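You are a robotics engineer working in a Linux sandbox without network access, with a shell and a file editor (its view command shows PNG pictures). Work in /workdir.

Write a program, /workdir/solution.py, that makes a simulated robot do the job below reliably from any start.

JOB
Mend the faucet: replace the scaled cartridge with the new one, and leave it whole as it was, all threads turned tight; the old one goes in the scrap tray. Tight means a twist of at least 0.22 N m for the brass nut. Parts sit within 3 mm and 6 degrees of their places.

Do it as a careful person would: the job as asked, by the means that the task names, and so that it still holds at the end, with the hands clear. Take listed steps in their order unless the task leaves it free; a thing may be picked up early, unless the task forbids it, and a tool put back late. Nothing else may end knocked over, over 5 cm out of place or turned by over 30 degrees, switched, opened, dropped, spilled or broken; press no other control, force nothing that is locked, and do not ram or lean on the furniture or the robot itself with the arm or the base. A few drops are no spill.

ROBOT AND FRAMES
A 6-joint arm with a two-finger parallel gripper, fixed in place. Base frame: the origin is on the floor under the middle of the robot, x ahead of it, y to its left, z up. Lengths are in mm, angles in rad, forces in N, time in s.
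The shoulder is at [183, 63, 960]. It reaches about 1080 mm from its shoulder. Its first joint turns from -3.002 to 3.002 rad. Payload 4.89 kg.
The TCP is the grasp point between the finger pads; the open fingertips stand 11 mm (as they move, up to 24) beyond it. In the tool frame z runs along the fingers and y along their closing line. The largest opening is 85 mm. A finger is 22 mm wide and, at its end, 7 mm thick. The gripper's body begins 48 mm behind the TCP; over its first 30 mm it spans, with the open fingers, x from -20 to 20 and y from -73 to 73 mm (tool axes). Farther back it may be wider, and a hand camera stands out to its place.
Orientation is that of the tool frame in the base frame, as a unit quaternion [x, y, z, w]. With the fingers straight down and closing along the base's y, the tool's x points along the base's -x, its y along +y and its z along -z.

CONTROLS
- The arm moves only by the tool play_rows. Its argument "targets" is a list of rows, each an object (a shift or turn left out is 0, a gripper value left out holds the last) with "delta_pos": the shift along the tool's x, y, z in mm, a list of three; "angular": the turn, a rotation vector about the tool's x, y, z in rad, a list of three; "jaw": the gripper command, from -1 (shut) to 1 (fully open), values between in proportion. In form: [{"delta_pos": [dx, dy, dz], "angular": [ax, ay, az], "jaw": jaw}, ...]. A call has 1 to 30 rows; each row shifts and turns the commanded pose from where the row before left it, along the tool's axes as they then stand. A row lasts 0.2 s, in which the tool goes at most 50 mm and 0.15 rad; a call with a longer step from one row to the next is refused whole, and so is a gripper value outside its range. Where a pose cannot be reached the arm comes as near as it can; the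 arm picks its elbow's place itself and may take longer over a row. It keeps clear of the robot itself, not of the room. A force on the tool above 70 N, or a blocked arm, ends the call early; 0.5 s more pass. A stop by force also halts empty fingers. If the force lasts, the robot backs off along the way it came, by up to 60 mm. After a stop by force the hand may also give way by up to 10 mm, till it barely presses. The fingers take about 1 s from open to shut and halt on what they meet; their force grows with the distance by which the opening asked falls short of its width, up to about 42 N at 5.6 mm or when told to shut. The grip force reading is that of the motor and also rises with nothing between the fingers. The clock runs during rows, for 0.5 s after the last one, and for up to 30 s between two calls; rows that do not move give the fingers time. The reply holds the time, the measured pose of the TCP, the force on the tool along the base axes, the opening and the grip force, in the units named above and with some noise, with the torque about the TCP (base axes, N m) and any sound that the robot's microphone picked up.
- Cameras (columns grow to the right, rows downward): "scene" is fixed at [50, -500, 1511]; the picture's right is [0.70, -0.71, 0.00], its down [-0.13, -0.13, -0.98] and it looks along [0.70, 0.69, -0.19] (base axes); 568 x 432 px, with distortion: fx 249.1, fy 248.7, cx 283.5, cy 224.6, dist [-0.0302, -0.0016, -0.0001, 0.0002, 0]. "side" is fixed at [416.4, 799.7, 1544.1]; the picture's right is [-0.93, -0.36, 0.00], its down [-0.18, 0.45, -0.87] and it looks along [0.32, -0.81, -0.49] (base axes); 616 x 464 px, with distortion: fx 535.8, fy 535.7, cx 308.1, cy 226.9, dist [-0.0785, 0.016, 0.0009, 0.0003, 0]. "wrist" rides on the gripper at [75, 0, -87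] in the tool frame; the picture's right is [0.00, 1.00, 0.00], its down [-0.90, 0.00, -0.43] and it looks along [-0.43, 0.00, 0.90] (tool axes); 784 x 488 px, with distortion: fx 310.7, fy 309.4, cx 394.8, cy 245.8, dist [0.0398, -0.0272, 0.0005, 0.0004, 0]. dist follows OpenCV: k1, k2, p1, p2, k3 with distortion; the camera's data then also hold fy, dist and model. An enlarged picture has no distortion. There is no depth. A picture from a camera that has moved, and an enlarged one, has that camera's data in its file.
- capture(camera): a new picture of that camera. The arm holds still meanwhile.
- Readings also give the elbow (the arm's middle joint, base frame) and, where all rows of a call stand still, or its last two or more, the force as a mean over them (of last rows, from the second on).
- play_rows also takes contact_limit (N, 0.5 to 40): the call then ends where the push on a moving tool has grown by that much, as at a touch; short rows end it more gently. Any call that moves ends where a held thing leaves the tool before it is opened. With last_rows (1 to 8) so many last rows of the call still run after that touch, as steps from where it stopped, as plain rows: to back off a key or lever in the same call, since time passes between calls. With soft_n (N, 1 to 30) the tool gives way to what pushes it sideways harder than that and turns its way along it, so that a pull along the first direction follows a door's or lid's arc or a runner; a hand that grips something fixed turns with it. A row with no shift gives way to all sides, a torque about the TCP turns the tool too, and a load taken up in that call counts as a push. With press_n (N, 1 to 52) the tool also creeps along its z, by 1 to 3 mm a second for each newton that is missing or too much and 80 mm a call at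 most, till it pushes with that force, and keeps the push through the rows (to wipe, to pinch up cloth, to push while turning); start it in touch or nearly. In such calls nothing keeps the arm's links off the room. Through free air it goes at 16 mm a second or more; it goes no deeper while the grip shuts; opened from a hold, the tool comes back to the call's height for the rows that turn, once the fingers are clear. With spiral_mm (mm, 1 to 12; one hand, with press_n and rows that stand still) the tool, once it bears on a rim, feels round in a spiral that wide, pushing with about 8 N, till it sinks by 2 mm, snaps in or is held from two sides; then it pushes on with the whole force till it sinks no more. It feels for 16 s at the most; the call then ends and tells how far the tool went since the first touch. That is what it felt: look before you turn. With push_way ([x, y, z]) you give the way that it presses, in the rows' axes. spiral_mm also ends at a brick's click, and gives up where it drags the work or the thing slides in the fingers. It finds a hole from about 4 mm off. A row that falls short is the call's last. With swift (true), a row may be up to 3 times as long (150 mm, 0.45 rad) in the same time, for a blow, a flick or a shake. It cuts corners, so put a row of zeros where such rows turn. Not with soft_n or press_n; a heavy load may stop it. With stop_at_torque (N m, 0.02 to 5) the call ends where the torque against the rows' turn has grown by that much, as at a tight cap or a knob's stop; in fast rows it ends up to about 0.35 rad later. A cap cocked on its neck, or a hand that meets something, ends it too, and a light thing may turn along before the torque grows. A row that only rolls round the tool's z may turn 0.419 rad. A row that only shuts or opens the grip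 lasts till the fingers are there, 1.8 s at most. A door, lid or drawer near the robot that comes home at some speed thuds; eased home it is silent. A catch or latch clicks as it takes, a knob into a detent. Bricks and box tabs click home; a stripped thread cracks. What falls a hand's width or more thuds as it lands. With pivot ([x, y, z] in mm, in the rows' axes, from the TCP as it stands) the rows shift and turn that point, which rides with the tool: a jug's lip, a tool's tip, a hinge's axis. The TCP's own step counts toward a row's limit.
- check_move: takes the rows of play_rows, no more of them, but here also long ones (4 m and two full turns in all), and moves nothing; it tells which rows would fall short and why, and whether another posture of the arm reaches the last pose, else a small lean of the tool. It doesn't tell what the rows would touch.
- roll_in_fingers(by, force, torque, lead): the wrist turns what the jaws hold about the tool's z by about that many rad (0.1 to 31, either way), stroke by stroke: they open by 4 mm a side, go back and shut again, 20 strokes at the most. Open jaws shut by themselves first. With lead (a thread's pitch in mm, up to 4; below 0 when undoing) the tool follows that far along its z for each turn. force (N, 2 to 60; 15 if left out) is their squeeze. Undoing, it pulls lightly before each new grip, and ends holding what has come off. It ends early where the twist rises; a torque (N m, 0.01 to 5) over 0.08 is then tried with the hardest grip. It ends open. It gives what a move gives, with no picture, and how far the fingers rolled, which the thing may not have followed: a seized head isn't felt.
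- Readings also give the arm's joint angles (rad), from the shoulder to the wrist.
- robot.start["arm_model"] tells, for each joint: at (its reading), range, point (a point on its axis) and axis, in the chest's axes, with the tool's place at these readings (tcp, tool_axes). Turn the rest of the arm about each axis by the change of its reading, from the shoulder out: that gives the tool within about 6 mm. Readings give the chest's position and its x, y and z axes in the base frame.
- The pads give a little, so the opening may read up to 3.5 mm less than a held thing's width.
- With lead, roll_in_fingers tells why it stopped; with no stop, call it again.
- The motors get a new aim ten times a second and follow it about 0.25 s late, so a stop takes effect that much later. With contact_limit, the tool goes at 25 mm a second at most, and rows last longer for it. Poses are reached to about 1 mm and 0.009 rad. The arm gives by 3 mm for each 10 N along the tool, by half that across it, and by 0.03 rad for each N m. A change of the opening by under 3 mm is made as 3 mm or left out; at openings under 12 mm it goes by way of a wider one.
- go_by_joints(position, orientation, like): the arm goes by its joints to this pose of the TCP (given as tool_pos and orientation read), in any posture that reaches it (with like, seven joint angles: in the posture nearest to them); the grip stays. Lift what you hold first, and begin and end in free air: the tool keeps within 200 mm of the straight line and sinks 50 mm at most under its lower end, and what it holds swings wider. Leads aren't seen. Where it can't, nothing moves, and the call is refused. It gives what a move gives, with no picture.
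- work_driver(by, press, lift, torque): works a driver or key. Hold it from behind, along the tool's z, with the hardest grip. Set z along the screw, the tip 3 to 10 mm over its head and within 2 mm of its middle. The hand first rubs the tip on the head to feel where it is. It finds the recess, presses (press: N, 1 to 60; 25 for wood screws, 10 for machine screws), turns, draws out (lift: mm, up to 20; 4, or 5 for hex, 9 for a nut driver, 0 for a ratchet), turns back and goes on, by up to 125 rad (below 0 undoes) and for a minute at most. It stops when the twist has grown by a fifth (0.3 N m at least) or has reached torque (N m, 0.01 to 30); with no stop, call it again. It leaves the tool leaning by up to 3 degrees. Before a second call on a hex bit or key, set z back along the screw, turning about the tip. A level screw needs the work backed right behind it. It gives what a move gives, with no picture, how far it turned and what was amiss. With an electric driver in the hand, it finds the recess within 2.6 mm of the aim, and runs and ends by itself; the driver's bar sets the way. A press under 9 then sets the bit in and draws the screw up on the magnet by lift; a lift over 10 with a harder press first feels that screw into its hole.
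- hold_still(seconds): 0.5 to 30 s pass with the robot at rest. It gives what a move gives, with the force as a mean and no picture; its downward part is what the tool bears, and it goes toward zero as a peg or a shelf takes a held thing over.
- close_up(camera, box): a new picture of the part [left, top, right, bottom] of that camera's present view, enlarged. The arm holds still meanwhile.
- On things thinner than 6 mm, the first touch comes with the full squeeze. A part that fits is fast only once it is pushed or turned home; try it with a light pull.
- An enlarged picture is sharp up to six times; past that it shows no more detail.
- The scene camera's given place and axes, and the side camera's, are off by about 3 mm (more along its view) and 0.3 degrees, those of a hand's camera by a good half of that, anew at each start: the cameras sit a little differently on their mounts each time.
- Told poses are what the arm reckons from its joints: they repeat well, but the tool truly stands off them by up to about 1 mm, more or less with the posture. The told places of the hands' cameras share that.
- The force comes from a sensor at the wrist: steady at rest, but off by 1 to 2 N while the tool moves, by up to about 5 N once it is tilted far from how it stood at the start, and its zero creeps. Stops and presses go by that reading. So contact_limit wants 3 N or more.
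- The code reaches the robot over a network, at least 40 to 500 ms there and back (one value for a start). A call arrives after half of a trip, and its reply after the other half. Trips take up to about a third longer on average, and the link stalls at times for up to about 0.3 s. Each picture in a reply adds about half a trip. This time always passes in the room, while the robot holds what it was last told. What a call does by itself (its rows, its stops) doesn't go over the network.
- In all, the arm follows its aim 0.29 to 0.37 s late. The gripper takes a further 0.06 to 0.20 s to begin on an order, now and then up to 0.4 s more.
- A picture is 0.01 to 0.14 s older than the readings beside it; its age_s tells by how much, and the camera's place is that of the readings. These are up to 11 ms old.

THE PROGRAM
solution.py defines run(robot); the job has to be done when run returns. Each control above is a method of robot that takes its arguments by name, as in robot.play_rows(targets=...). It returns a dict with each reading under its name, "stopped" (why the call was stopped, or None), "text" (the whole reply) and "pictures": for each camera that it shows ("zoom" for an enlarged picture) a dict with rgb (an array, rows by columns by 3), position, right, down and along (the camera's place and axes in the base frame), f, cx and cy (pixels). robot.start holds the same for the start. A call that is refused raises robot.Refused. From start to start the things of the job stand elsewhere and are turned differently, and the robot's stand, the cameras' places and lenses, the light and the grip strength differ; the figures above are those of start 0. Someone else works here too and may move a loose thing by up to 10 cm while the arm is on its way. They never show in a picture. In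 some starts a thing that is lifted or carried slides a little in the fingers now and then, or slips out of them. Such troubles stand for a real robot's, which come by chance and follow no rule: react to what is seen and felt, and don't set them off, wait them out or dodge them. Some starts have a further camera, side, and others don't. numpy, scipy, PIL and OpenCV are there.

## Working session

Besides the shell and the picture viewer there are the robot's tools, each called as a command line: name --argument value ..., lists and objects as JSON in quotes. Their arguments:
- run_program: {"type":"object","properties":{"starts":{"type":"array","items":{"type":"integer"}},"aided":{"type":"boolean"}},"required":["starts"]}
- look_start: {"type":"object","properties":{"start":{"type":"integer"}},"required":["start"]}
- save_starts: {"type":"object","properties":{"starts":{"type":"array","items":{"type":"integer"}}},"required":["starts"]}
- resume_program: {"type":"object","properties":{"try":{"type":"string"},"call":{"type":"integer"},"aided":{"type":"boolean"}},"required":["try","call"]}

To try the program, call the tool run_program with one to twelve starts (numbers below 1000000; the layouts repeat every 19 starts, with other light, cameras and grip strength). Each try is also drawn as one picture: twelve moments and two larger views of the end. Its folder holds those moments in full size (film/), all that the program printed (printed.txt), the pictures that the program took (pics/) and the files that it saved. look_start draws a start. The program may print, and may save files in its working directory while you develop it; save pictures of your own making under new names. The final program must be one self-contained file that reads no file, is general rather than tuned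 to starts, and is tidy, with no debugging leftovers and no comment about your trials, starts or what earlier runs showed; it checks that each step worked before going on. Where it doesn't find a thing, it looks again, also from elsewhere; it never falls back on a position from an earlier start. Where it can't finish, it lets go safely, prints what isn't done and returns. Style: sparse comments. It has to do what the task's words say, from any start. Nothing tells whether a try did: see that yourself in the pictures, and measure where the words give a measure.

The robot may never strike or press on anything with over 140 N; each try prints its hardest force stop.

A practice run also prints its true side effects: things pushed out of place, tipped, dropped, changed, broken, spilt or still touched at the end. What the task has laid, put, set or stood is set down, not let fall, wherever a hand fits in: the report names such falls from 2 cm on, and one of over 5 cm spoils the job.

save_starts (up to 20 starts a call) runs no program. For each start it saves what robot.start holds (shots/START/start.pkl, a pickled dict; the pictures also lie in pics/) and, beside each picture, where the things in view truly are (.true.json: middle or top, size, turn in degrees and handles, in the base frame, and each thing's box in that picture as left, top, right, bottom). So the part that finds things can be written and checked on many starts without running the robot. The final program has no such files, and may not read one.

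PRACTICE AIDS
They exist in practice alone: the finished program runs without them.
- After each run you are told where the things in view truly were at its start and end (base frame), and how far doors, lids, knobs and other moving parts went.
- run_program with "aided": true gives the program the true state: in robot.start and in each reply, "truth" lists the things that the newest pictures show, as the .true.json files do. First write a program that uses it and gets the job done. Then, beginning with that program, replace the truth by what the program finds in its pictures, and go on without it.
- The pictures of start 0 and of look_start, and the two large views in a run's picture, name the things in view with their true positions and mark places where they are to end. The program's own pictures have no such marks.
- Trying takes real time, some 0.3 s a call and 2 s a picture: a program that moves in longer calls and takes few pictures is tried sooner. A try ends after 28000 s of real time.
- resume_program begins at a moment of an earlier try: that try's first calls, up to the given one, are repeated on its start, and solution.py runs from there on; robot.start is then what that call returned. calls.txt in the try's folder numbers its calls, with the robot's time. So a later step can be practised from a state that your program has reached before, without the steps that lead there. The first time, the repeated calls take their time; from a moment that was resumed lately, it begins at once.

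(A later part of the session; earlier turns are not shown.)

```bash
cd /workdir && cat src/a_geo.py src/b_vis.py
```

```text
"""Replaces a faucet's cartridge, guided by the wrist camera and the wrist's force sensor."""
from contextlib import suppress
from functools import cached_property
from itertools import product

import cv2
import numpy as np
from scipy.optimize import least_squares
from scipy.spatial.transform import Rotation

UP = np.array([0.0, 0.0, 1.0])


def unit(angle):
    return np.stack([np.cos(angle), np.sin(angle), 0.0 * angle], -1)


def heading(v):
    return np.arctan2(v[..., 1], v[..., 0])


def wrap(angle, period=2 * np.pi):
    return (angle + period / 2) % period - period / 2


def turned(rotvec):
    return Rotation.from_rotvec(rotvec).as_matrix()


def facing(yaw, pitch=0.0):
    """Tool axes with the fingers down and the camera's side toward yaw; pitch raises the camera."""
    return turned(yaw * UP) @ turned([0, -pitch, 0]) * [1, -1, -1]


def at(xy, z):
    return np.array([xy[0], xy[1], z], float)


def apart(a, b):
    return np.hypot(a[..., 0] - b[..., 0], a[..., 1] - b[..., 1])


def lattice(xs, ys, z=0.0):
    return np.dstack(np.broadcast_arrays(*np.meshgrid(xs, ys), float(z)))


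class Pose:
    def __init__(self, pos, axes=np.eye(3)):
        self.pos, self.axes = np.array(pos, float), np.array(axes, float)

    def __mul__(self, other):
        return Pose(self.place(other.pos), self.axes @ other.axes)

    def __add__(self, shift):
        return Pose(self.pos + shift, self.axes)

    def inverse(self):
        return Pose(-self.pos @ self.axes, self.axes.T)

    def place(self, points):
        return self.pos + points @ self.axes.T

    def local(self, points):
        return (points - self.pos) @ self.axes

    def back(self, distance):
        return self + -distance * self.axes[:, 2]

    def spun(self, angle):
        return Pose(self.pos, self.axes @ turned(angle * UP))

    def level_with(self, z):
        return Pose(at(self.pos, z), self.axes)

    @property
    def tilt(self):
        return np.arccos(np.clip(self.axes[2, 2], -1, 1))


class Block:
    """An obstacle: a box whose plan is grown by a radius."""

    def __init__(self, pose, half, radius=0.0):
        self.pose, self.half, self.radius = pose, np.array(half, float), radius

    def moved(self, pose):
        return Block(pose * self.pose, self.half, self.radius)

    def corners(self):
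        return self.pose.place(np.array(list(product((-1, 1), repeat=3))) * (self.half + [self.radius, self.radius, 0]))

    def gap(self, points):
        out = np.abs(self.pose.local(points)) - self.half
        sideways = np.hypot(*np.maximum(np.moveaxis(out[..., :2], -1, 0), 0)) + np.minimum(out[..., :2].max(-1), 0)
        return np.maximum(sideways - self.radius, out[..., 2] * (HEIGHT_WEIGHT if abs(self.pose.axes[2, 2]) > 0.99 else 1))


HEIGHT_WEIGHT = 3


def fingertip(opening):
    return np.interp(opening, [10, 25, 40, 55, 70, 85], [24.4, 24.1, 22.5, 20.1, 16.4, 11])


def hand_points(closed, opened):
    """The outside of the hand in the tool frame, while its fingers sweep between two openings."""
    tip, inner, outer = fingertip(closed), closed / 2, opened / 2
    fingers = [(inner, tip), (outer + 7, tip), (outer + 13, tip - 7), (outer + 13, tip - 22), (outer + 14, tip - 37),
               (outer + 33, tip - 44), (72, -70), (20, -50)]
    points = [(x, side * y, z) for y, z in fingers for x in (-11, 0, 11) for side in (-1, 1)]
    fittings = [(-20, -50), (20, -50), (-55, -85), (-55, -120), (65, -95), (88, -85), (98, -106)]
    points += [(x, y, z) for x, z in fittings for y in (-14, 14)]
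    points += [r * unit(k * np.pi / 4) + z * UP for r, z in ((39, -104), (39, -150), (50, -200), (65, -250)) for k in range(8)]
    return np.array(points, float)


def grasps(width, azimuths, pitches, band, bite=7.5):
    """Tool poses in a part's frame; the leading corner of the fingers reaches the far end of the band on its axis."""
    poses = []
    for azimuth, pitch in product(np.radians(azimuths), np.radians(pitches)):
        corner = bite * abs(np.cos(pitch)) + 11 * abs(np.sin(pitch))
        centre = band[0] + corner if np.cos(pitch) > 0 else band[1] - corner
        poses.append(Pose(centre * UP, facing(azimuth, pitch)).back(fingertip(width) - bite))
    return poses


class Part:
    """A solid of revolution, given by its profile (r, z), with its foot at the origin and its axis along z."""

    def __init__(self, name, profile, creases, seat=0, width=0, holds=(), sides=48, handle=None):
        self.name, self.seat, self.width, self.holds, self.sides, self.handle = name, seat, width, holds, sides, handle
        profile = np.array(profile, float)
        self.radius, self.height = profile.max(0)
        self.middle = self.height / 2 * UP
        self.blocks = [Block(Pose(self.middle), self.middle, self.radius)] + [handle] * bool(handle)
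        self.section = np.zeros((400, 160), np.uint8)
        cv2.fillPoly(self.section, [np.int32(np.round(profile * 5 + [0, 10]))], 1)
        self.section = cv2.erode(self.section, np.ones((3, 3), np.uint8))
        samples = []
        for a, b, first, second in self.lines(profile, creases):
            length = np.linalg.norm(b - a)
            count = max(1, round(length / 3))
            samples += [(a + (b - a) * (i + 0.5) / count, (b - a) / length, first, second) for i in range(count)]
        self.points, self.tangents, self.first, self.second = np.moveaxis(samples, 1, 0)
        self.corners = np.vstack([block.corners() for block in self.blocks])

    def lines(self, profile, creases):
        """The mesh's edges, each with the normals of its two faces. Creases show from every side."""
        def spun(rz, k):
            return rz[0] * unit(2 * np.pi * k / self.sides) + rz[1] * UP

        faces = (np.roll(profile, -1, 0) - profile)[:, ::-1] * [1, -1]
        for i, (vertex, following) in enumerate(zip(profile, np.roll(profile, -1, 0))):
            stride = 1 if self.sides < 48 or vertex[0] > 15 else 2
            for k in range(0, self.sides, stride) if vertex[0] else ():
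                pair = spun(faces[i - 1], k + stride / 2), spun(faces[i], k + stride / 2)
                yield spun(vertex, k), spun(vertex, k + stride), *((UP, -UP) if i in creases else pair)
            for k in range(self.sides) if faces[i][0] > 1.5 else ():
                yield spun(vertex, k), spun(following, k), spun(faces[i], k - 0.5), spun(faces[i], k + 0.5)
        if self.handle:
            centre, (x, y, z) = self.handle.pose.pos, (self.handle.pose.axes * self.handle.half).T
            for a, b in product((-1, 1), repeat=2):
                yield centre + a * y + b * z - x, centre + a * y + b * z + x, a * y, b * z
            for a in (-1, 1):
                yield centre + x + a * z - y, centre + x + a * z + y, x, a * z

    def solid(self, p):
        pitch = 2 * np.pi / self.sides
        r = np.hypot(p[..., 0], p[..., 1]) * np.cos(np.arctan2(p[..., 1], p[..., 0]) % pitch - pitch / 2) / np.cos(pitch / 2)
        inside = self.section[np.clip(p[..., 2] * 5 + 10.5, 0, 399).astype(int), np.minimum(r * 5 + 0.5, 159).astype(int)] > 0
        return inside | (self.handle.gap(p) < -0.3) if self.handle else inside

    def outline(self, view, pose):
        """The points of the edges that show in a view, and the edges' normals in the picture."""
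        sight = pose.local(view.pose.pos) - self.points
        edge = np.flatnonzero((sight * self.first).sum(1) * (sight * self.second).sum(1) < 0)
        sight = sight[edge] / np.linalg.norm(sight[edge], axis=1, keepdims=True)
        rays = pose.place(self.points[edge, None] + sight[:, None] * np.geomspace(0.8, 60, 30)[:, None])
        edge = edge[~np.any([part.solid(place.local(rays)) for part, place in [(self, pose), *view.screens]], axis=(0, 2))]
        points = pose.place(self.points[edge])
        way = view.pixel(pose.place(self.points[edge] + self.tangents[edge])) - view.pixel(points)
        length = np.linalg.norm(way, axis=1)
        keep = length > 0.4 * length.max()
        return points[keep], way[keep, ::-1] * [1, -1] / length[keep, None]

    def resting(self, axes, spot):
        """The pose with these axes that has the middle above the spot and the lowest point level with it."""
        return Pose(spot - at(axes @ self.middle, (self.points @ axes[2]).min()), axes)

    def attitudes(self):
        """The ways that it can lie on a flat top."""
        if self.handle:
            rests = [np.eye(3), turned([0, -0.11, 0]) @ turned([np.pi, 0, 0])]
            rests += [turned([0, 0.15, 0]) @ turned([roll, 0, 0]) for roll in (-np.pi / 2, np.pi / 2)]
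            return [turned(yaw * UP) @ rest for rest in rests for yaw in np.arange(0, 6.28, 0.07)]
        side = turned([0, np.pi / 2, 0]) @ turned(np.pi / self.sides * UP)
        ends = [np.eye(3), turned([np.pi, 0, 0])][:1 + (self.height < 50)]
        spins = np.arange(0, 2 * np.pi / self.sides, 0.14)
        return [turned(yaw * UP) @ end for end in ends for yaw in spins] + [turned(yaw * UP) @ side for yaw in np.arange(0, 6.28, 0.1)]


AROUND, PITCHES = np.arange(0, 360, 30), np.arange(-180, 180, 15)
CARTRIDGE = dict(profile=[(0, 0), (16, 0), (17.3, 1.5), (17.3, 32), (16.2, 33.5), (12, 33.5), (12, 53.8), (11, 55), (5, 55), (5, 72.5), (4, 74), (0, 74)],
                 creases=[5], seat=78, width=23.6, holds=grasps(23.6, AROUND, PITCHES[abs(PITCHES) <= 90], (38, 60)))
BODY = Part('faucet', [(17.8, 0), (26, 0), (26, 34), (20.5, 34), (20.5, 52), (17.8, 52)], [], seat=60)
OLD = Part('scaled cartridge', **CARTRIDGE)
NEW = Part('new cartridge', **CARTRIDGE)
NUT = Part('brass nut', [(21.5, 0), (23.9, 0), (24, 19.4), (23.5, 23), (12.5, 23), (12.7, 15.5), (21.5, 15.5)], [0, 1, 3, 4, 5],
           seat=96, width=46.4, holds=grasps(46.4, AROUND + 15, PITCHES, (4, 19)), sides=12)
DOME = Part('dome', [(25, 0), (27.5, 0), (27.4, 24.5), (24, 30.8), (17, 32), (13.4, 32), (13.4, 30), (21, 29.5), (25, 24)], [0, 1, 5],
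            seat=94, width=54.8, holds=grasps(54.8, AROUND, PITCHES, (5, 26)))
LEVER = Part('lever', [(0, 17), (6.8, 17), (6.8, 0), (20, 0), (20, 20.4), (16.7, 25.5), (0, 25.5)], [2, 3, 5],
             seat=135, width=40, handle=Block(Pose([49.9, 0, 27], turned([0, -0.19, 0])), [36.6, 6.8, 3.3]),
             holds=[hold for hold in grasps(40, (0, 180), PITCHES, (3, 21)) if hold.pos[0] < 11]
             + grasps(40, (90, 270), (-135, -75, 75, 135), (-9.5, 15.5), bite=5))


class View:
    def __init__(self, picture, mount):
        self.rgb = picture['rgb']
        self.f = np.array([picture['f'], picture.get('fy', picture['f'])])
        self.c = np.array([picture['cx'], picture['cy']])
        if 'dist' in picture:
            matrix = np.array([[self.f[0], 0, self.c[0]], [0, self.f[1], self.c[1]], [0, 0, 1]])
            self.rgb = cv2.undistort(self.rgb, matrix, np.array(picture['dist'], float))
        self.told = Pose(picture['position'], np.column_stack([picture['right'], picture['down'], picture['along']]))
        self.screens = []
        self.remount(mount)

    def remount(self, mount):
        self.pose = self.told * Pose(mount[:3], turned(mount[3:]))

    def pixel(self, points):
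        v = self.pose.local(points)
        return self.c + self.f * v[..., :2] / np.maximum(v[..., 2:], 1)

    def point(self, pixel, z):
        v = (np.asarray(pixel) - self.c) / self.f
        ray = np.concatenate([v, np.ones_like(v[..., :1])], -1) @ self.pose.axes.T
        return self.pose.pos + ray * (z - self.pose.pos[2]) / np.minimum(ray[..., 2:], -1e-3)

    def scale(self, points):
        return self.f[0] / self.pose.local(points)[..., 2]

    def flat(self, grid):
        """The picture spread over a grid of points, and which of them it shows clear of the fingers."""
        pixels = self.pixel(grid).astype(np.float32)
        shown = (pixels > 3).all(-1) & (pixels < np.subtract(self.rgb.shape[1::-1], 4)).all(-1)
        return cv2.remap(self.rgb, pixels, None, cv2.INTER_LINEAR), shown & (pixels[..., 1] < self.c[1] + 0.14 * self.f[1])

    @cached_property
    def tensor(self):
        image = cv2.GaussianBlur(np.log(self.rgb.astype(np.float32) + 20), (0, 0), 1.3)
        gx, gy = cv2.Sobel(image, -1, 1, 0), cv2.Sobel(image, -1, 0, 1)
        tensor = np.dstack([(gx * gx).sum(2), (gx * gy).sum(2), (gy * gy).sum(2)])
        return tensor / np.clip(np.percentile(tensor[..., 0] + tensor[..., 2], 30), 5e-4, 1e-2)

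    @cached_property
    def nearness(self):
        """For 12 directions, how near each pixel is to an edge that has this normal."""
        maps = [cv2.GaussianBlur(edge_quality(self.tensor, unit(k * np.pi / 12))[1].astype(np.float32), (0, 0), 1) for k in range(12)]
        maps = [cv2.GaussianBlur(cv2.dilate(m, np.ones((5, 5))), (0, 0), 2.5) for m in maps]
        return np.pad([(m - 0.7 * cv2.blur(m, (51, 51)))[1:-1, 1:-1] for m in maps], ((0, 0), (1, 1), (1, 1)))


def edge_quality(tensor, normals):
    """Gradient strength along the normals, and how much it is like an edge (0 to 1)."""
    xx, xy, yy = np.moveaxis(tensor, -1, 0)
    nx, ny = normals[..., 0], normals[..., 1]
    across = np.maximum(xx * nx * nx + 2 * xy * nx * ny + yy * ny * ny, 0)
    return np.sqrt(across), across / (across + 12 * np.abs(xx + yy - across) + 8)


def match(view, points, normals, tolerance):
    """For each point: the offset (mm) of the likeliest edge along its normal, and how good that edge is."""
    scale = view.scale(points)[:, None]
    reach = min(np.ceil(2.5 * tolerance * abs(scale.mean())) + 1, 80)
    steps = np.arange(-reach, reach + 1)
    pixels = (view.pixel(points)[:, None] + steps[:, None] * normals[:, None]).astype(np.float32)
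    strength, quality = edge_quality(cv2.remap(view.tensor, pixels, None, cv2.INTER_LINEAR), normals[:, None])
    left, mid, right = strength[:, :-2], strength[:, 1:-1], strength[:, 2:]
    offset = (steps[1:-1] + np.clip((right - left) / np.maximum(4 * mid - 2 * left - 2 * right, 1e-6), -0.5, 0.5)) / scale
    merit = quality[:, 1:-1] * (mid > left) * (mid >= right) * np.exp(-0.5 * (offset / tolerance) ** 2)
    pick = np.arange(len(points)), np.argmax(merit * mid ** 0.3, 1)
    return offset[pick], merit[pick]


def refine(part, views, pose, slack, tolerances=(2, 1.4, 1, 0.7, 0.5, 0.4, 0.3, 0.3)):
    """Pulls a pose onto the edges in the views and scores it. slack: the shifts and turns to expect (6 x 6)."""
    drift = 0.4 * (len(views) > 1)
    moved = np.zeros(6 + 2 * len(views))
    for tolerance in tolerances:
        rows, gaps, merits = [], [], []
        centre = pose.place(part.middle)
        for k, view in enumerate(views):
            own, sideways = slice(6 + 2 * k, 8 + 2 * k), drift * view.pose.axes[:, :2]
            points, normals = part.outline(view, pose + sideways @ moved[own])
            offset, merit = match(view, points, normals, tolerance)
            v = view.pose.local(points)
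            way = np.column_stack([normals, -(normals * v[:, :2]).sum(1) / v[:, 2]]) @ view.pose.axes.T
            row = np.zeros((len(points), len(moved)))
            row[:, :6], row[:, own] = np.hstack([way, np.cross(points - centre, way)]) @ slack, way @ sideways
            rows.append(row)
            gaps.append(offset)
            merits.append(merit)
        rows, gaps, merits = np.vstack(rows), np.concatenate(gaps), np.concatenate(merits)
        weighed = rows.T * merits / (2 * tolerance) ** 2
        step = np.linalg.solve(weighed @ rows + np.eye(len(moved)), weighed @ gaps - moved)
        moved += step
        shift, turn = np.split(slack @ step[:6], 2)
        axes = turned(turn) @ pose.axes
        pose = Pose(centre + shift - axes @ part.middle, axes)
    return merits.mean() - 0.004 * moved[6:] @ moved[6:], pose


def scan(part, views, pose, shifts):
    """The shift that lays the outline best on the edges in the views: its score and the shifted pose."""
    scores = 0
    for view in views:
        points, normals = part.outline(view, pose)
        some = np.linspace(0, len(points) - 1, 70).astype(int)
        bins = np.round(np.arctan2(normals[some, 1], normals[some, 0]) / np.pi * 12).astype(int) % 12
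        v = np.float32(view.pose.local(points[some])) + np.float32(shifts @ view.pose.axes)[:, None]
        x, y = (np.clip(view.c[k] + 0.5 + view.f[k] * v[..., k] / v[..., 2], 0, view.rgb.shape[1 - k] - 1).astype(int) for k in (0, 1))
        scores = scores + view.nearness[bins, y, x].mean(1)
    return scores.max(), pose + shifts[scores.argmax()]


def square(half, step):
    return lattice(*[np.arange(-half, half + 1, step)] * 2).reshape(-1, 3)


def best(scored, count=1):
    return sorted(scored, key=lambda entry: -entry[0])[:count]


RESTING = np.diag([4, 4, 0.3, 0.004, 0.004, 0.15])
SEATED = np.diag([1, 1, 2, 0.02, 0.02, 0.15])
FREE = np.diag([4, 4, 4, 0.15, 0.15, 0.15])
IN_HAND = np.diag([1.5, 0.2, 4, 0.02, 0.03, 0.02])


def locate(part, views, spot, levels):
    """Score and pose of the part, however it lies within about 45 mm of the spot. It is likeliest to rest on a level."""
    resting, free = [], []
    for first in views:
        rough = [scan(part, [first], part.resting(axes, spot), square(45, 2.5)) for axes in part.attitudes()]
        kept = []
        for _, pose in best(rough, len(rough)):
            if sum(abs(pose.tilt - other.tilt) < 0.5 for other in kept) < 5:
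                kept.append(pose)
        for pose in kept:
            ray = pose.place(part.middle) - first.pose.pos
            ray /= ray[2]
            resting += [scan(part, views, pose + (level - spot[2]) * ray, square(4, 2)) for level in levels]
            free.append(scan(part, views, pose, np.vstack([square(2, 2) + rise * ray for rise in np.arange(-30, 45, 1.5)])))
    resting = best((refine(part, views, pose, RESTING) for _, pose in best(resting, 10)), 2)
    free = best((refine(part, views, pose, FREE) for _, pose in best(free, 10) + resting), 3)
    free = best(refine(part, views, pose, FREE) for _, pose in free)
    return free[0] if not resting or free[0][0] > resting[0][0] + 0.14 else resting[0]
```

```bash
cd /workdir && cat src/c_det.py src/d_arm.py
```

```text
def blobs(mask, least):
    """The pixels of each patch in a mask, largest first."""
    _, labels, stats, _ = cv2.connectedComponentsWithStats(mask.astype(np.uint8))
    order = 1 + np.argsort(-stats[1:, 4])
    return [np.argwhere(labels == k)[:, ::-1] for k in order[:40] if stats[k, 4] >= least]


def tones(rgb, blur=0.8):
    return np.moveaxis(np.log(cv2.GaussianBlur(rgb.astype(np.float32), (0, 0), blur) + 8), 2, 0)


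def is_red(r, g, b):
    return (r - g > 0.65) & (g - b < 0.45 * (r - g))


def is_blue(r, g, b):
    return b - r > 0.2


def find_slab(view, z):
    """The most speckled place in the view: the granite slab under the faucet."""
    grid = lattice(*[np.arange(-500, 500, 2)] * 2) + view.point([view.c[0], 0.7 * view.c[1]], z)
    rgb, shown = view.flat(grid)
    grey = tones(rgb, 0.3).mean(0)
    gx, gy = cv2.Sobel(grey, -1, 1, 0), cv2.Sobel(grey, -1, 0, 1)
    xx, xy, yy = (cv2.blur(m, (9, 9)) for m in (gx * gx, gx * gy, gy * gy))
    speckle = cv2.erode(((xx + yy) / 2 - np.hypot((xx - yy) / 2, xy)) * shown, np.ones((17, 17)))
    return grid[speckle >= 0.3 * speckle.max()].mean(0)


def find_logo(view, expected):
    """The pixels at the middles of the blue and the red mark on the lever, which is about the expected point."""
    colours, pairs = tones(view.rgb), []
    for blue, red in product(blobs(is_blue(*colours), 12), blobs(is_red(*colours), 12)):
        size = np.sqrt((len(red) + len(blue)) / 2)
        odd = abs(np.log(len(red) / len(blue))) + 2 * abs(np.log((apart(red.mean(0), blue.mean(0)) + 1e-3) / size))
        if odd < 0.9 and 3.5 < size / view.scale(expected) < 10 and apart(view.point(red.mean(0), expected[2]), expected) < 160:
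            pairs.append((-odd, np.array([blue.mean(0), red.mean(0)])))
    return best(pairs)[0][1] if pairs else None


def solve_mount(sights, guess, top=None):
    """From sights of the logo: the camera's offset on its mount, the logo's place and the lever's heading."""
    def misfit(q):
        side = 3.34 * unit(q[9] + np.pi / 2)
        out = [q[:3] / 1.5, q[3:6] / 0.003, [] if top is None else [(q[8] - top) / 0.2]]
        for view, pixels in sights:
            view.remount(q[:6])
            out.append((view.pixel(np.array([q[6:9] - side, q[6:9] + side])) - pixels).ravel() / view.f[0] / 0.0008)
        return np.concatenate(out)

    fit = least_squares(misfit, np.r_[np.zeros(6), guess], x_scale=[1] * 3 + [0.005] * 3 + [1] * 3 + [0.1], loss='soft_l1')
    return fit.x[:6], fit.x[6:9], fit.x[9]


def find_tray(view, bench):
    """The pose of the red tray, with x along its length."""
    for pixels in blobs(is_red(*tones(view.rgb)), 500)[:3]:
        centre, sides, angle = cv2.minAreaRect(np.float32(view.point(pixels, bench + 17)[:, :2]))
        if 155 < max(sides) < 215 and 110 < min(sides) < 165:
            return Pose(at(centre, bench), turned(np.radians(angle + 90 * (sides[1] > sides[0])) * UP))
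    return None


def blue_spots(view, bench):
    return [view.point(pixels.mean(0), bench + 17) for pixels in blobs(is_blue(*tones(view.rgb)), 60)]


def blue_body(part, view, pose):
    x, y = np.clip(view.pixel(pose.place(12 * UP + square(6, 3))), 0, np.subtract(view.rgb.shape[1::-1], 1)).astype(int).T
    return is_blue(*tones(view.rgb)[:, y, x]).mean() > 0.3


def changed_spots(before, after, grid):
    """The places on the grid where two views from one pose differ."""
    (old, shown), (new, _) = before.flat(grid), after.flat(grid)
    old, new = np.moveaxis(tones(old, 0.6), 0, 2), np.moveaxis(tones(new, 0.6), 0, 2)
    new = new - np.median((new - old)[shown], 0)
    near = np.ones((3, 3))
    excess = np.maximum(new - cv2.dilate(old, near), cv2.erode(old, near) - new).clip(0, 0.3).max(2) * shown
    excess, spots = cv2.GaussianBlur(excess, (0, 0), 6), []
    while excess.max() > 0.03 and len(spots) < 12:
        spots.append(grid[np.unravel_index(excess.argmax(), excess.shape)])
        excess[np.linalg.norm(grid - spots[-1], axis=2) < 45] = 0
    return spots


def slab_marks(view, faucet):
    """The speckles on the slab's top that show in a view: where they are in the faucet's frame, and their descriptors."""
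    grid = lattice(np.arange(-160, 220, 0.5), np.arange(-160, 160, 0.5), SLAB)
    rgb, shown = view.flat(faucet.place(grid))
    keys, descriptors = cv2.SIFT_create(2500).detectAndCompute(cv2.cvtColor(rgb, cv2.COLOR_RGB2GRAY), shown.astype(np.uint8))
    return np.float32([key.pt for key in keys]).reshape(-1, 2) * 0.5 - 160, descriptors


def slab_motion(reference, marks):
    """The slab's shift and turn in the faucet's frame since the reference was taken, or None if it is not recognised."""
    if min(len(reference[0]), len(marks[0])) < 30:
        return None
    pairs = [a for a, b in cv2.BFMatcher().knnMatch(reference[1], marks[1], k=2) if a.distance < 0.75 * b.distance]
    old, new = reference[0][[a.queryIdx for a in pairs]], marks[0][[a.trainIdx for a in pairs]]
    on_slab = (np.abs(old - [30, 0]) < [97, 62]).all(1)
    if on_slab.sum() < 30:
        return None
    matrix, agree = cv2.estimateAffinePartial2D(old[on_slab], new[on_slab], ransacReprojThreshold=0.7)
    return Pose(at(matrix[:, 2], 0), turned(heading(matrix[:, 0]) * UP)) if agree.sum() >= 25 else None


SLAB = 38.5


SHOULDER, REACH, ROLL = np.array([60.0, 0.0, 960.0]), 812, np.radians(150)


def posture(tool):
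    """For tool poses: the arm's bearing, its stretch, the last joint's angle and the height of the wrist's inner joint."""
    x, _, z = tool.axes.T
    wrist = tool.pos - 242 * z - SHOULDER
    bearing = heading(wrist) - np.arcsin(134 / np.maximum(apart(wrist, UP), 134))
    side = unit(bearing + np.pi / 2)
    link = np.cross(z, side)
    link /= np.linalg.norm(link, axis=-1, keepdims=True)
    joint = wrist - 100 * link - 134 * side
    return bearing, np.linalg.norm(joint, axis=-1), np.arctan2(np.cross(x, link) @ z, -link @ x), joint[..., 2] + SHOULDER[2]


def outward(point):
    return unit(heading(point - SHOULDER))


def within_reach(tool):
    for _ in range(4):
        tool = tool + -max(posture(tool)[1] - REACH, 0) * outward(tool.pos)
    return tool


def upright(point, roll=0.0):
    """The tool pose with the fingers down and the last joint at roll."""
    return Pose(point, facing(posture(Pose(point, facing(0)))[0] + np.pi - roll))


def overview(bearing):
    return Pose(SHOULDER + 520 * unit(bearing) + 330 * UP, facing(bearing + np.pi, -0.3))


def coordinates(tool):
    """Place, yaw and lean. A straight line in these never takes the last joint past its limits."""
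    lean = np.cross(-UP, tool.axes[:, 2])
    lean *= (np.pi - tool.tilt) / max(np.linalg.norm(lean), 1e-9)
    bearing, _, roll, _ = posture(tool)
    near = bearing + np.pi - roll
    return np.r_[tool.pos, near + wrap(heading(turned(-lean) @ tool.axes[:, 0]) - near), lean[:2]]


def posed(c):
    return Pose(c[:3], turned([c[4], c[5], 0]) @ facing(c[3]))


def route(start, goal, step, turn):
    a, b = coordinates(start), coordinates(goal)
    count = np.ceil(max(np.linalg.norm((b - a)[:3]) / step, np.linalg.norm((b - a)[3:]) / turn))
    return [posed(c) for c in np.linspace(a, b, max(int(count), 1) + 1)]


class Arm:
    def __init__(self, robot):
        self.robot, self.reading, self.mount, self.heard = robot, robot.start, np.zeros(6), ''
        self.aim = self.pose
        self.lens = View(robot.start['pictures']['wrist'], self.mount)
        self.camera = self.pose.inverse() * self.lens.told

    @property
    def pose(self):
        return Pose(self.reading['tool_pos'], Rotation.from_quat(self.reading['orientation']).as_matrix())

    @property
    def opening(self):
        return self.reading['opening']

    @property
    def roll(self):
        return self.reading['joint angles'][-1]

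    @property
    def gripping(self):
        return self.opening > 5 and self.reading['grasp_force'] > 7

    def play(self, rows, **limits):
        """Plays rows and tells why they stopped, if they did."""
        for i in range(0, len(rows), 30):
            self.reading = self.robot.play_rows(targets=rows[i:i + 30], **limits)
            self.heard += str(self.reading.get('heard') or '')
            stopped = self.reading['stopped'] or 'out of reach' in self.reading['text'] and 'a pose was out of reach'
            if stopped:
                self.aim = self.pose
                return stopped
        return None

    def go(self, goal, step=32, turn=0.14, loaded=False, **limits):
        """Goes straight to a pose, drawn in where that is too far out. A loaded hand stands off its aim."""
        poses = [self.aim] + [within_reach(pose) for pose in route(self.aim, goal, step, turn)[1:]]
        moves = [a.inverse() * b for a, b in zip(poses, poses[1:])]
        stopped = self.play([{'delta_pos': move.pos.round(4).tolist(),
                              'angular': Rotation.from_matrix(move.axes).as_rotvec().round(6).tolist()} for move in moves], **limits)
        if not stopped:
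            self.aim = poses[-1] if loaded else posed(0.7 * coordinates(poses[-1]) + 0.3 * coordinates(self.pose))
        return stopped

    def set_jaws(self, opening):
        self.play([{'jaw': float(np.clip(opening / 42.5 - 1, -1, 1))}])

    def look(self, point=None, half=60):
        """A picture from the wrist; given a point, enlarged to about half (mm) above and below it."""
        if point is None:
            return View(self.robot.capture(camera='wrist')['pictures']['wrist'], self.mount)
        self.lens.pose = self.pose * self.camera
        size = np.array(self.lens.rgb.shape[1::-1])
        half = size * np.clip(half * self.lens.scale(point) / size[1], 0.08, 0.5)
        centre = np.clip(self.lens.pixel(point), half, size - half)
        box = np.r_[centre - half, centre + half].astype(int).tolist()
        return View(self.robot.close_up(camera='wrist', box=box)['pictures']['zoom'], self.mount)
```

```bash
cd /workdir && cat src/e_room.py
```

```text
APPROACH, PLAY, LEAN, CELL, TRAY_FLOOR = 55, 12, 1.1, 3, 4
SLAB_BLOCK = Block(Pose([30, 0, SLAB / 2]), [100, 64, SLAB / 2])
FAUCET_BLOCKS = [SLAB_BLOCK, Block(Pose([0, 0, 47]), [0, 0, 47], 27), Block(Pose([0, 0, 103]), [0, 0, 9], 20.5),
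                 Block(Pose([100, 0, 86], turned([0, -0.32, 0])), [80, 12, 12]), Block(Pose([186, 0, 100]), [0, 0, 22], 13)]
TRAY_BLOCKS = [Block(Pose([side * x, side * y, 14]), half) for x, y, half in ((83, 0, [2, 62, 14]), (0, 60.5, [85, 2, 14]))
               for side in (-1, 1)]


def aligned(hold):
    return hold.tilt > np.pi - 0.2


class Room:
    """What is known of the bench and the things on it. The faucet's frame is on its axis, on the bench, with x along the spout."""

    def __init__(self, faucet):
        self.faucet, self.bench, self.tray = faucet, faucet.pos[2], None
        self.seated, self.lying, self.obstacles = [OLD, NUT, DOME, LEVER], {}, []
        self.grid = lattice(*[np.arange(-600, 600, CELL)] * 2) + faucet.pos
        self.bare = self.clearing = self.slab_reference = None

    def map_bench(self, views):
        """Notes how far each place is from anything that lacks the colour of the bench around the faucet."""
        ring = (apart(self.grid, self.faucet.pos) < 190) & (SLAB_BLOCK.moved(self.faucet).gap(self.grid) > 25)
        seen = odd = False
        for view in views:
            rgb, shown = view.flat(self.grid)
            chroma = np.moveaxis(np.diff(tones(rgb, 1.2), axis=0), 0, 2)
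            seen, odd = seen | shown, odd | shown & (np.abs(chroma - np.median(chroma[ring & shown], 0)).max(2) > 0.06)
        bare = cv2.morphologyEx(np.uint8(seen & ~odd), cv2.MORPH_CLOSE, np.ones((3, 3)))
        self.bare = CELL * cv2.distanceTransform(bare, cv2.DIST_L2, 5)
        _, labels = cv2.connectedComponents(np.uint8(self.bare > 35))
        self.clearing = labels == 1 + np.bincount(labels[apart(self.grid, self.faucet.pos) < 300])[1:].argmax()

    def follow_faucet(self, view):
        """The slab is not fixed to the bench, and may creep when the nut is turned."""
        marks = slab_marks(view, self.faucet)
        self.slab_reference = self.slab_reference or marks
        self.faucet = self.faucet * (slab_motion(self.slab_reference, marks) or Pose(0 * UP))

    def seat(self, part):
        return self.faucet + part.seat * UP

    def screens(self, part):
        return [(other, self.seat(other)) for other in [BODY, *self.seated[:1]] if other is not part]

    def on_faucet(self, pose):
        return apart(pose.pos, self.faucet.pos) < 25 and pose.pos[2] > self.bench + BODY.seat

    def in_tray(self, points):
        return (np.abs(self.tray.local(points)[..., :2]) < [81, 58]).all(-1)

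    def level(self, points):
        on_slab = SLAB_BLOCK.moved(self.faucet).gap(points * [1, 1, 0] + (self.bench + 1) * UP) < 0
        return self.bench + SLAB * on_slab + TRAY_FLOOR * self.in_tray(points)

    def margin(self, points):
        x, y = np.moveaxis(np.clip((points - self.grid[0, 0])[..., :2] / CELL, 0, len(self.grid) - 1).astype(int), -1, 0)
        return self.bare[y, x]

    def clearance(self, points, skip=None):
        placed = [(FAUCET_BLOCKS, self.faucet)] + [(TRAY_BLOCKS, self.tray)] * bool(self.tray)
        placed += [(part.blocks, self.seat(part)) for part in self.seated if part is not skip]
        placed += [(part.blocks, pose) for part, pose in self.lying.items() if part is not skip]
        blocks = [block.moved(pose) for blocks, pose in placed for block in blocks] + self.obstacles
        return np.min([block.gap(points).min(-1) for block in blocks], 0)

    def cruise(self, tools, body):
        """The least height at which a body in the tool frame passes over everything along these poses."""
        z = self.bench + 90 - min((body @ tool.axes[2]).min() for tool in tools)
        while self.clearance(np.vstack([within_reach(tool.level_with(z)).place(body) for tool in tools])) < 16 * HEIGHT_WEIGHT:
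            z += 4
        return z

    def merit(self, part, tool, shifts=0 * UP):
        """How well the hand fits around a part at tool poses, and when shifted from them; -inf where it does not."""
        _, stretch, roll, wrist = posture(tool + 30 * UP)
        hand = hand_points(part.width, part.width + PLAY) @ tool.axes.T
        points = tool.pos[..., None, :] + (hand[:, None] + shifts).reshape(-1, 3)
        gap, heights, lean = self.clearance(points, part), points[..., 2] - self.bench, np.pi - tool.tilt
        fits = (gap > 2) & (heights.min(-1) > 1) & (260 < stretch) & (stretch < REACH) & (abs(roll) < ROLL) & (lean < LEAN)
        in_clutter = ((self.margin(points) == 0) & (heights < 45)).sum(-1).clip(0, 40)
        merit = np.minimum(gap, 30) - 20 * lean - 2 * abs(roll) - 0.3 * in_clutter
        return np.where(fits & (wrist > self.bench + 120), merit, -np.inf)

    def choose_hold(self, part, pose, for_fitting):
        """The best hold on a part. For fitting: one along its axis, or else one that lets it be put down more upright."""
        def merit(hold):
            tool = pose * hold
            back = -APPROACH * tool.axes[:, 2]
            return self.merit(part, tool, np.array([0 * UP, back / 2, back, back + 40 * UP, back + 80 * UP]))

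        holds = [(merit(hold), hold) for hold in part.holds if (pose * hold).tilt > np.pi - LEAN]
        holds = [(merit, hold) for merit, hold in best(holds, 20) if merit > -np.inf]
        if any(aligned(hold) for _, hold in holds):
            holds = [(merit, hold) for merit, hold in holds if aligned(hold)]
        elif for_fitting:
            holds = [(merit + self.choose_rest(part, hold, self.bench_spots())[0], hold) for merit, hold in holds]
        return best(holds)[0][1] if holds else None

    def bench_spots(self):
        return self.grid[::5, ::5][self.clearing[::5, ::5]]

    def tray_spots(self):
        return self.tray.place(lattice(np.arange(-50, 51, 10), np.arange(-30, 31, 10), TRAY_FLOOR).reshape(-1, 3))

    def choose_rest(self, part, hold, spots):
        """Merit and pose of the best place among the spots to put a held part down, as upright as the hold allows."""
        detour = 0.05 * apart(spots, self.faucet.pos) + 0.1 * np.maximum(apart(spots, SHOULDER) - 830, 0)
        for tilt in np.radians([0, *[35] * bool(part.handle), 90, 180]):
            options = []
            for lean, yaw in product({-tilt, tilt}, np.radians(AROUND)):
                rest = part.resting(turned(yaw * UP) @ turned(lean * hold.axes[:, 1]), spots)
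                if (rest * hold).tilt > np.pi - LEAN and not (part.handle and abs(rest.axes[2, 0]) > 0.3):
                    points = rest.pos[:, None] + part.corners @ rest.axes.T
                    gap = self.clearance(points, part)
                    merit = self.merit(part, rest * hold) + np.minimum(gap, 40) + 20 * np.log(self.margin(points).min(1).clip(1, 75))
                    merit = np.where(gap > 5, merit - detour, -np.inf)
                    options.append((merit.max() - 300 * tilt, Pose(rest.pos[merit.argmax()], rest.axes)))
            if options and best(options)[0][0] > -np.inf:
                return best(options)[0]
        return -np.inf, None
```

```bash
cd /workdir && cat src/f_job.py
```

```text
CLOSED_TIP, LEVER_TOP, STEM_TOP, COLLAR_TOP, THREAD, PITCH = 24.6, 160.5, 152, 112, 6, 2
SEEN, SEEN_SEATED, TIGHT = 0.43, 0.38, 0.36


class Setback(Exception):
    """A step went wrong, and may be tried again."""


class Impasse(Exception):
    """There is no use in trying a step again."""


class Hand:
    """Moves about the room and keeps track of the part in the fingers. Strays are parts that have to be looked for."""

    def __init__(self, robot):
        self.arm, self.room = Arm(robot), None
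        self.held = self.hold = None
        self.strays = set()

    @property
    def held_pose(self):
        return self.arm.pose * self.hold.inverse()

    def move(self, goal, **how):
        """Goes straight to a pose; true if one of the limits given stopped it."""
        stopped = self.arm.go(goal, **how)
        if self.held and not self.arm.gripping:
            part, self.held = self.held, None
            self.arm.robot.hold_still(seconds=2)
            self.lose(part, Pose(at(self.arm.pose.pos, self.room.bench)))
            raise Setback(f'the {part.name} slipped out of the fingers')
        if stopped and not {'contact_limit', 'stop_at_torque'} & set(how):
            raise Setback(stopped)
        return bool(stopped)

    def lose(self, part, near):
        self.room.seated = [other for other in self.room.seated if other is not part]
        self.room.lying[part] = near
        self.strays.add(part)

    def travel(self, goal):
        here, body = self.arm.aim, hand_points(self.arm.opening, 85)
        if self.held:
            body = np.vstack([body, self.hold.local(np.vstack([self.held.corners, self.held.points[::20]]))])
        z = self.room.cruise(route(here, goal, 20, 0.3), body)
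        for pose in [here.level_with(z)] * int(z > here.pos[2] + 1) + [goal.level_with(z)] * int(z > goal.pos[2] + 1) + [goal]:
            self.move(pose)

    def clasp(self, part, hard=False):
        self.arm.set_jaws(0 if hard else part.width - 3.5)
        if not self.arm.gripping or abs(self.arm.opening - part.width) > 3:
            raise Setback(f'the fingers did not close on the {part.name} as they should')

    def release(self):
        """Opens the fingers and draws them back."""
        if self.held:
            self.lose(self.held, self.held_pose)
            self.held = None
        self.arm.set_jaws(self.arm.opening + PLAY)
        self.move(self.arm.pose.back(APPROACH), step=15)

    def check_hold(self):
        """Sees whether the part has slid in the fingers."""
        part, tool, pose = self.held, self.arm.pose, self.held_pose
        view = self.arm.look(pose.place(part.middle), 50)
        slack = np.kron(np.eye(2), tool.axes) @ IN_HAND
        score, seen = best(refine(part, [view], pose + -slide * UP, slack) for slide in (0, 4, 8))[0]
        shift = seen.pos - pose.pos
        if score > 0.4 and (apart(shift, UP) > 1.2 or abs(shift[2]) > 4 or Rotation.from_matrix(seen.axes.T @ pose.axes).magnitude() > 0.03):
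            self.hold = seen.inverse() * tool


class Finder(Hand):
    def survey(self):
        self.room = Room(self.measure_faucet(*self.sight_logo()))
        self.references = self.overlook()
        self.room.map_bench(self.references)
        self.find_tray()
        blue = [spot for view in self.references for spot in blue_spots(view, self.room.bench)]
        self.lose(NEW, Pose(at(min(blue + [self.room.faucet.pos + 300 * UP], key=lambda spot: np.linalg.norm(spot - self.room.faucet.pos)), self.room.bench)))
        self.search(NEW)

    def sight_logo(self):
        for bearing in heading(self.arm.pose.pos - SHOULDER) + np.array([0, 0.5, -0.5, 1, -1, 1.5, -1.5]):
            self.move(overview(np.clip(bearing, -2, 2)))
            guess = at(find_slab(self.arm.look(), SHOULDER[2] - 40), SHOULDER[2] + 80)
            self.move(overview(np.clip(heading(guess - SHOULDER), -2, 2)))
            view = self.arm.look(guess, 130)
            pixels = find_logo(view, guess)
            if pixels is not None:
                blue, red = view.point(pixels, guess[2])
                return (view, pixels), red, heading(red - blue) - np.pi / 2
        raise Impasse('the faucet was not found')

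    def measure_faucet(self, sight, logo, yaw):
        """Sights the logo from all round, which also calibrates the camera, and touches it for its height."""
        sights, out = [sight], outward(logo)
        stations = [(170 * UP - 90 * out + 110 * np.cross(UP, out), 0), (90 * UP - 60 * out, 0)]
        for offset, roll in stations + [(40 * UP, roll) for roll in (2.6, 1, -0.55, -2.1)]:
            self.move(upright(logo + offset, roll))
            view = self.arm.look(logo, 0.6 * offset[2])
            pixels = find_logo(view, logo)
            if pixels is not None:
                sights.append((view, pixels))
                self.arm.mount, logo, yaw = solve_mount(sights, [*logo, yaw])
            if len(sights) < 2:
                raise Setback('the mark on the lever was lost from sight')
        self.arm.set_jaws(0)
        if len(sights) < 6 or not self.move(self.arm.aim.level_with(logo[2] + CLOSED_TIP - 8), step=1.5, contact_limit=4):
            raise Setback('the faucet could not be measured')
        self.arm.mount, logo, yaw = solve_mount(sights, [*logo, yaw], self.arm.pose.pos[2] - CLOSED_TIP)
        self.move(self.arm.aim + 20 * UP)
        self.arm.set_jaws(85)
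        return Pose(logo - LEVER_TOP * UP, turned(yaw * UP))

    def look_from(self, pose, *zoom):
        self.travel(pose)
        if self.arm.opening < 80:
            self.arm.set_jaws(85)
        return self.arm.look(*zoom)

    def overlook(self):
        return [self.look_from(overview(heading(self.room.grid.mean((0, 1)) - SHOULDER) + side)) for side in (-0.28, 0.28)]

    def find_tray(self):
        bearing = heading((self.room.tray or self.room.faucet).pos - SHOULDER)
        for side in (0, 0.3, -0.3, 0.7, -0.7):
            tray = find_tray(self.look_from(overview(bearing + side)), self.room.bench)
            if tray:
                self.room.tray = tray
                return
        raise Impasse('the scrap tray was not found')

    def inspect(self, part):
        """Looks down on the faucet and gives the pose of a part that should be on its seat."""
        axis = self.room.faucet.pos
        view = self.look_from(upright(axis + 208 * UP - 20 * outward(axis)), axis + 130 * UP, 60)
        self.room.follow_faucet(view)
        view.screens, seat = self.room.screens(part), self.room.seat(part)
        spins = np.arange(0, 2 * np.pi / part.sides, 0.14)
        score, pose = best(refine(part, [view], seat.spun(spin), SEATED) for spin in spins)[0]
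        turn = heading(seat.local(pose.place(unit(0.0))) - seat.local(pose.pos))
        if score < SEEN_SEATED or np.linalg.norm(pose.pos - seat.pos) > 3 or part.handle and abs(turn) > 0.06:
            self.lose(part, seat)
            raise Setback(f'the {part.name} is not on its seat')
        return seat.spun(turn)

    def confirm(self, part):
        """From just above it, sees whether a part lies as it is thought to, and where exactly."""
        pose = self.room.lying[part]
        view = self.arm.look(pose.place(part.middle), 55)
        view.screens = self.room.screens(part)
        score, pose = best(refine(part, [view], start, RESTING) for start in (pose, scan(part, [view], pose, square(12, 1.5))[1]))[0]
        if score < SEEN_SEATED:
            self.strays.add(part)
            return False
        self.room.lying[part] = pose
        self.strays.discard(part)
        return True

    def examine(self, part, spot, across):
        """Looks at a spot from two sides and gives the part's pose, if it is there."""
        room, out = self.room, outward(spot)
        middle = at(spot, max(room.bench + 205, spot[2] + 110)) - 35 * out
        views = [self.look_from(upright(middle + side * turned(across * UP) @ out), spot + 15 * UP, 80) for side in (-75, 75)]
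        for view in views:
            view.screens = room.screens(part)
        score, pose = locate(part, views, spot, {spot[2], *room.level(spot + square(45, 15))})
        kind = part not in (OLD, NEW) or any(blue_body(part, view, pose) for view in views) == (part is NEW)
        return pose if score > SEEN and kind else None

    def likely_spots(self, part):
        room, last = self.room, self.room.lying[part].pos
        if apart(last, room.faucet.pos) < 60:
            yield room.seat(part).pos
        yield at(last, room.level(last))
        grid = room.grid * [1, 1, 0] + (room.level(room.grid)[..., None] + 12) * UP
        views = self.overlook()
        spots = [spot for pair in zip(self.references, views) for spot in changed_spots(*pair, grid)]
        spots += [spot for view in views for spot in blue_spots(view, room.bench) if part is NEW]
        for group in (spots, last + square(160, 80)):
            for spot in sorted(group, key=lambda spot: apart(spot, last)):
                if apart(spot, SHOULDER) < 1050:
                    yield at(spot, room.level(spot))

    def search(self, part):
        for across in (np.pi / 2, 0.4):
            tried = []
            for spot in self.likely_spots(part):
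                if all(np.linalg.norm(spot - other) > 25 for other in tried):
                    tried.append(spot)
                    pose = self.examine(part, spot, across)
                    if pose:
                        self.room.lying[part] = pose
                        self.strays.discard(part)
                        return
        raise Impasse(f'the {part.name} was not found')


class Fitter(Finder):
    def pick(self, part, for_fitting=False):
        """Takes a part from its seat or from wherever it lies."""
        room = self.room
        if part in self.strays:
            self.search(part)
        seated = part in room.seated
        pose = self.inspect(part) if seated else room.lying[part]
        hold = room.choose_hold(part, pose, for_fitting)
        if hold is None:
            raise Impasse(f'the fingers cannot get at the {part.name}')
        self.arm.set_jaws(part.width + PLAY)
        self.travel((pose * hold).back(APPROACH))
        if not seated:
            if not self.confirm(part):
                raise Setback(f'the {part.name} is no longer where it was')
            pose = room.lying[part]
            self.move((pose * hold).back(APPROACH - 10))
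        self.lose(part, pose)
        if self.move(pose * hold, step=5, contact_limit=7):
            raise Setback(f'the fingers met something on their way to the {part.name}')
        if room.on_faucet(pose):
            self.work_loose(part)
        self.clasp(part)
        del room.lying[part]
        self.strays.discard(part)
        self.held, self.hold = part, hold
        if not room.on_faucet(pose):
            self.move(self.arm.aim.back(APPROACH), step=5, contact_limit=15)

    def work_loose(self, part):
        self.clasp(part, hard=part is not DOME)
        start = self.arm.aim
        if part is NUT:
            self.unscrew()
        elif self.move(start + 42 * UP, step=2, contact_limit=40) or self.arm.reading['wrist_force'][2] < -15:
            if self.arm.gripping:
                self.move(start, step=2, contact_limit=10)
            raise Setback(f'the {part.name} did not come away in the fingers')

    def twist(self, angle, rise=0.0, **how):
        """Turns the hand about the faucet's axis and follows the thread."""
        goal = Pose(at(self.room.faucet.pos, self.arm.aim.pos[2] + rise - PITCH * angle / (2 * np.pi)), self.arm.aim.axes)
        return self.move(goal.spun(angle), loaded=True, **how)

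    def regrip(self, angle, height):
        """Lets go of the nut, which stands at this height above its seat, and takes it again further round."""
        self.arm.set_jaws(NUT.width + PLAY)
        grip = self.room.seat(NUT).pos + (height + next(filter(aligned, NUT.holds)).pos[2]) * UP
        self.move(Pose(grip, facing(heading(self.arm.aim.axes[:, 0]))), step=5)
        if angle:
            self.move(self.arm.aim.spun(angle), turn=0.4)
        self.clasp(NUT, hard=True)

    def unscrew(self):
        height = 0
        for _ in range(8):
            stroke = self.arm.roll + ROLL
            self.twist(-stroke, rise=2.5)
            if not self.move(self.arm.aim + 30 * UP, step=2, contact_limit=5):
                return
            height = min(height + PITCH * stroke / (2 * np.pi), THREAD)
            self.regrip(2 * ROLL, height)
        raise Setback('the brass nut did not come off')

    def screw_on(self):
        """Runs the nut down its thread, the last turn slowly, and tightens it."""
        left = 2 * np.pi * THREAD / PITCH
        self.regrip(0, THREAD)
        while left > -7:
            start, quick = self.arm.roll, left > 2
            stroke = min(ROLL - start, left - 1.8) if quick else ROLL - start
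            stopped = self.twist(stroke, rise=-1.0, turn=0.14 if quick else 0.03, stop_at_torque=0.4 if quick else 0.25)
            if stopped and self.tighten():
                return
            left -= max(self.arm.roll - start, 0.2)
            if self.arm.roll > ROLL - 0.1:
                self.regrip(-2 * ROLL, max(PITCH * left / (2 * np.pi), 0))
        raise Setback('the brass nut did not come tight')

    def tighten(self):
        def torque():
            self.arm.play([{}])
            return self.arm.reading['torque'][2]

        for _ in range(15):
            self.move(self.arm.aim.spun(0.025), loaded=True)
            readings = [torque(), torque()]
            if np.mean(readings) > 0.2 and np.mean(readings + [torque() for _ in range(3)]) > TIGHT:
                return True
        return False

    def put_down(self, spots):
        part = self.held
        rest = self.room.choose_rest(part, self.hold, spots)[1]
        if rest is None:
            raise Impasse(f'there is no room to put the {part.name} down')
        self.travel(rest * self.hold + 55 * UP)
        self.check_hold()
        self.move(rest * self.hold + 45 * UP)
        landed = self.move(rest * self.hold + -16 * UP, step=2.5, contact_limit=4)
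        if not landed or self.held_pose.pos[2] > rest.pos[2] + 15:
            self.room.obstacles.append(Block(Pose(rest.pos), [0, 0, 40], 25))
            raise Setback(f'the {part.name} did not land where it should')
        self.release()
        self.room.lying[part] = self.room.lying[part].level_with(rest.pos[2])
        self.confirm(part)

    def insert(self, part):
        """Lowers the held part onto the faucet till it stops, and lets go."""
        seat = self.room.seat(part)
        if not part.handle:
            seat = seat.spun(heading(upright(seat.pos).axes[:, 0]) - heading((seat * self.hold).axes[:, 0]))
        top, entered, push = (COLLAR_TOP, 24, 25) if part is NEW else (STEM_TOP, 13, 10)
        above = seat.level_with(self.room.bench + top + 18)
        self.travel(above * self.hold)
        self.check_hold()
        self.move(above * self.hold + -6 * UP)
        for feel in (False, True):
            if feel:
                self.arm.play([{}] * 5, press_n=10, spiral_mm=4)
                self.arm.aim = self.arm.pose
            self.move(self.arm.aim.level_with((seat * self.hold).pos[2] - 22), step=2, contact_limit=push, loaded=True)
            if self.held_pose.pos[2] < seat.pos[2] + entered:
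                return
        raise Setback(f'the {part.name} did not go onto the faucet')

    def press_home(self, part):
        """Pushes on a part's top with the closed fingers: the lever till it snaps, the cartridge till it is down."""
        top = self.room.seat(part).pos + (part.height + CLOSED_TIP) * UP
        self.arm.set_jaws(0)
        self.move(Pose(top - 8 * UP, self.arm.aim.axes), step=2, contact_limit=4)
        home = False
        while not home and self.arm.reading['wrist_force'][2] < 50 and self.arm.aim.pos[2] > top[2] - 35:
            self.move(self.arm.aim + -3 * UP, step=1, loaded=True)
            down = self.arm.pose.pos[2] < top[2] + 1.5
            home = down and ('snap' in self.arm.heard if part is LEVER else self.arm.reading['wrist_force'][2] > 15)
        self.move(self.arm.pose + 15 * UP, step=5, loaded=True)
        if not home:
            raise Setback(f'the {part.name} did not go home')

    def remove(self, part):
        if part in self.strays:
            self.search(part)
        if part in self.room.seated or self.room.on_faucet(self.room.lying[part]):
            self.pick(part)
            self.put_down(self.room.bench_spots())

    def scrap(self, part):
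        self.find_tray()
        self.pick(part)
        self.put_down(self.room.tray_spots())
        self.find_tray()
        if part in self.strays:
            self.search(part)
        if not self.room.in_tray(self.room.lying[part].place(part.points)).all():
            raise Setback(f'the {part.name} is not inside the tray')

    def fit(self, part):
        for _ in range(5):
            self.pick(part, for_fitting=True)
            if aligned(self.hold):
                break
            self.put_down(self.room.bench_spots())
        else:
            raise Setback(f'the {part.name} is not upright yet')
        self.arm.heard = ''
        self.insert(part)
        if part is NUT:
            self.lose(part, self.held_pose)
            self.held = None
            self.screw_on()
        self.release()
        if part in (NEW, LEVER):
            self.press_home(part)
        self.inspect(part)
        del self.room.lying[part]
        self.strays.discard(part)
        self.room.seated.append(part)

    def let_go(self):
        if self.held:
            self.put_down(self.room.bench_spots())
        else:
            self.release()

    def attempt(self, step, *part, tries=10):
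        for again in range(tries):
            try:
                if again:
                    self.let_go()
                return step(*part)
            except (Setback, self.arm.robot.Refused) as setback:
                print(f'Trying again: {setback}')
        raise Impasse('too many setbacks')


def run(robot):
    fitter = Fitter(robot)
    steps = [('survey the bench', fitter.survey)]
    steps += [(f'take off the {part.name}', fitter.remove, part) for part in (LEVER, DOME, NUT)]
    steps += [(f'put the {OLD.name} in the scrap tray', fitter.scrap, OLD)]
    steps += [(f'fit the {part.name}', fitter.fit, part) for part in (NEW, NUT, DOME, LEVER)]
    try:
        while steps:
            fitter.attempt(*steps[0][1:])
            steps.pop(0)
        print('The faucet is mended.')
    except Impasse as impasse:
        print(f'Giving up: {impasse}. Not done: {", ".join(step[0] for step in steps)}.')
        with suppress(Impasse, Setback, robot.Refused):
            fitter.let_go()
    with suppress(Setback, robot.Refused):
        fitter.move(fitter.arm.aim.level_with(max(fitter.arm.aim.pos[2], SHOULDER[2] + 150)))
        fitter.move(overview(heading(fitter.arm.aim.pos - SHOULDER)))
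```

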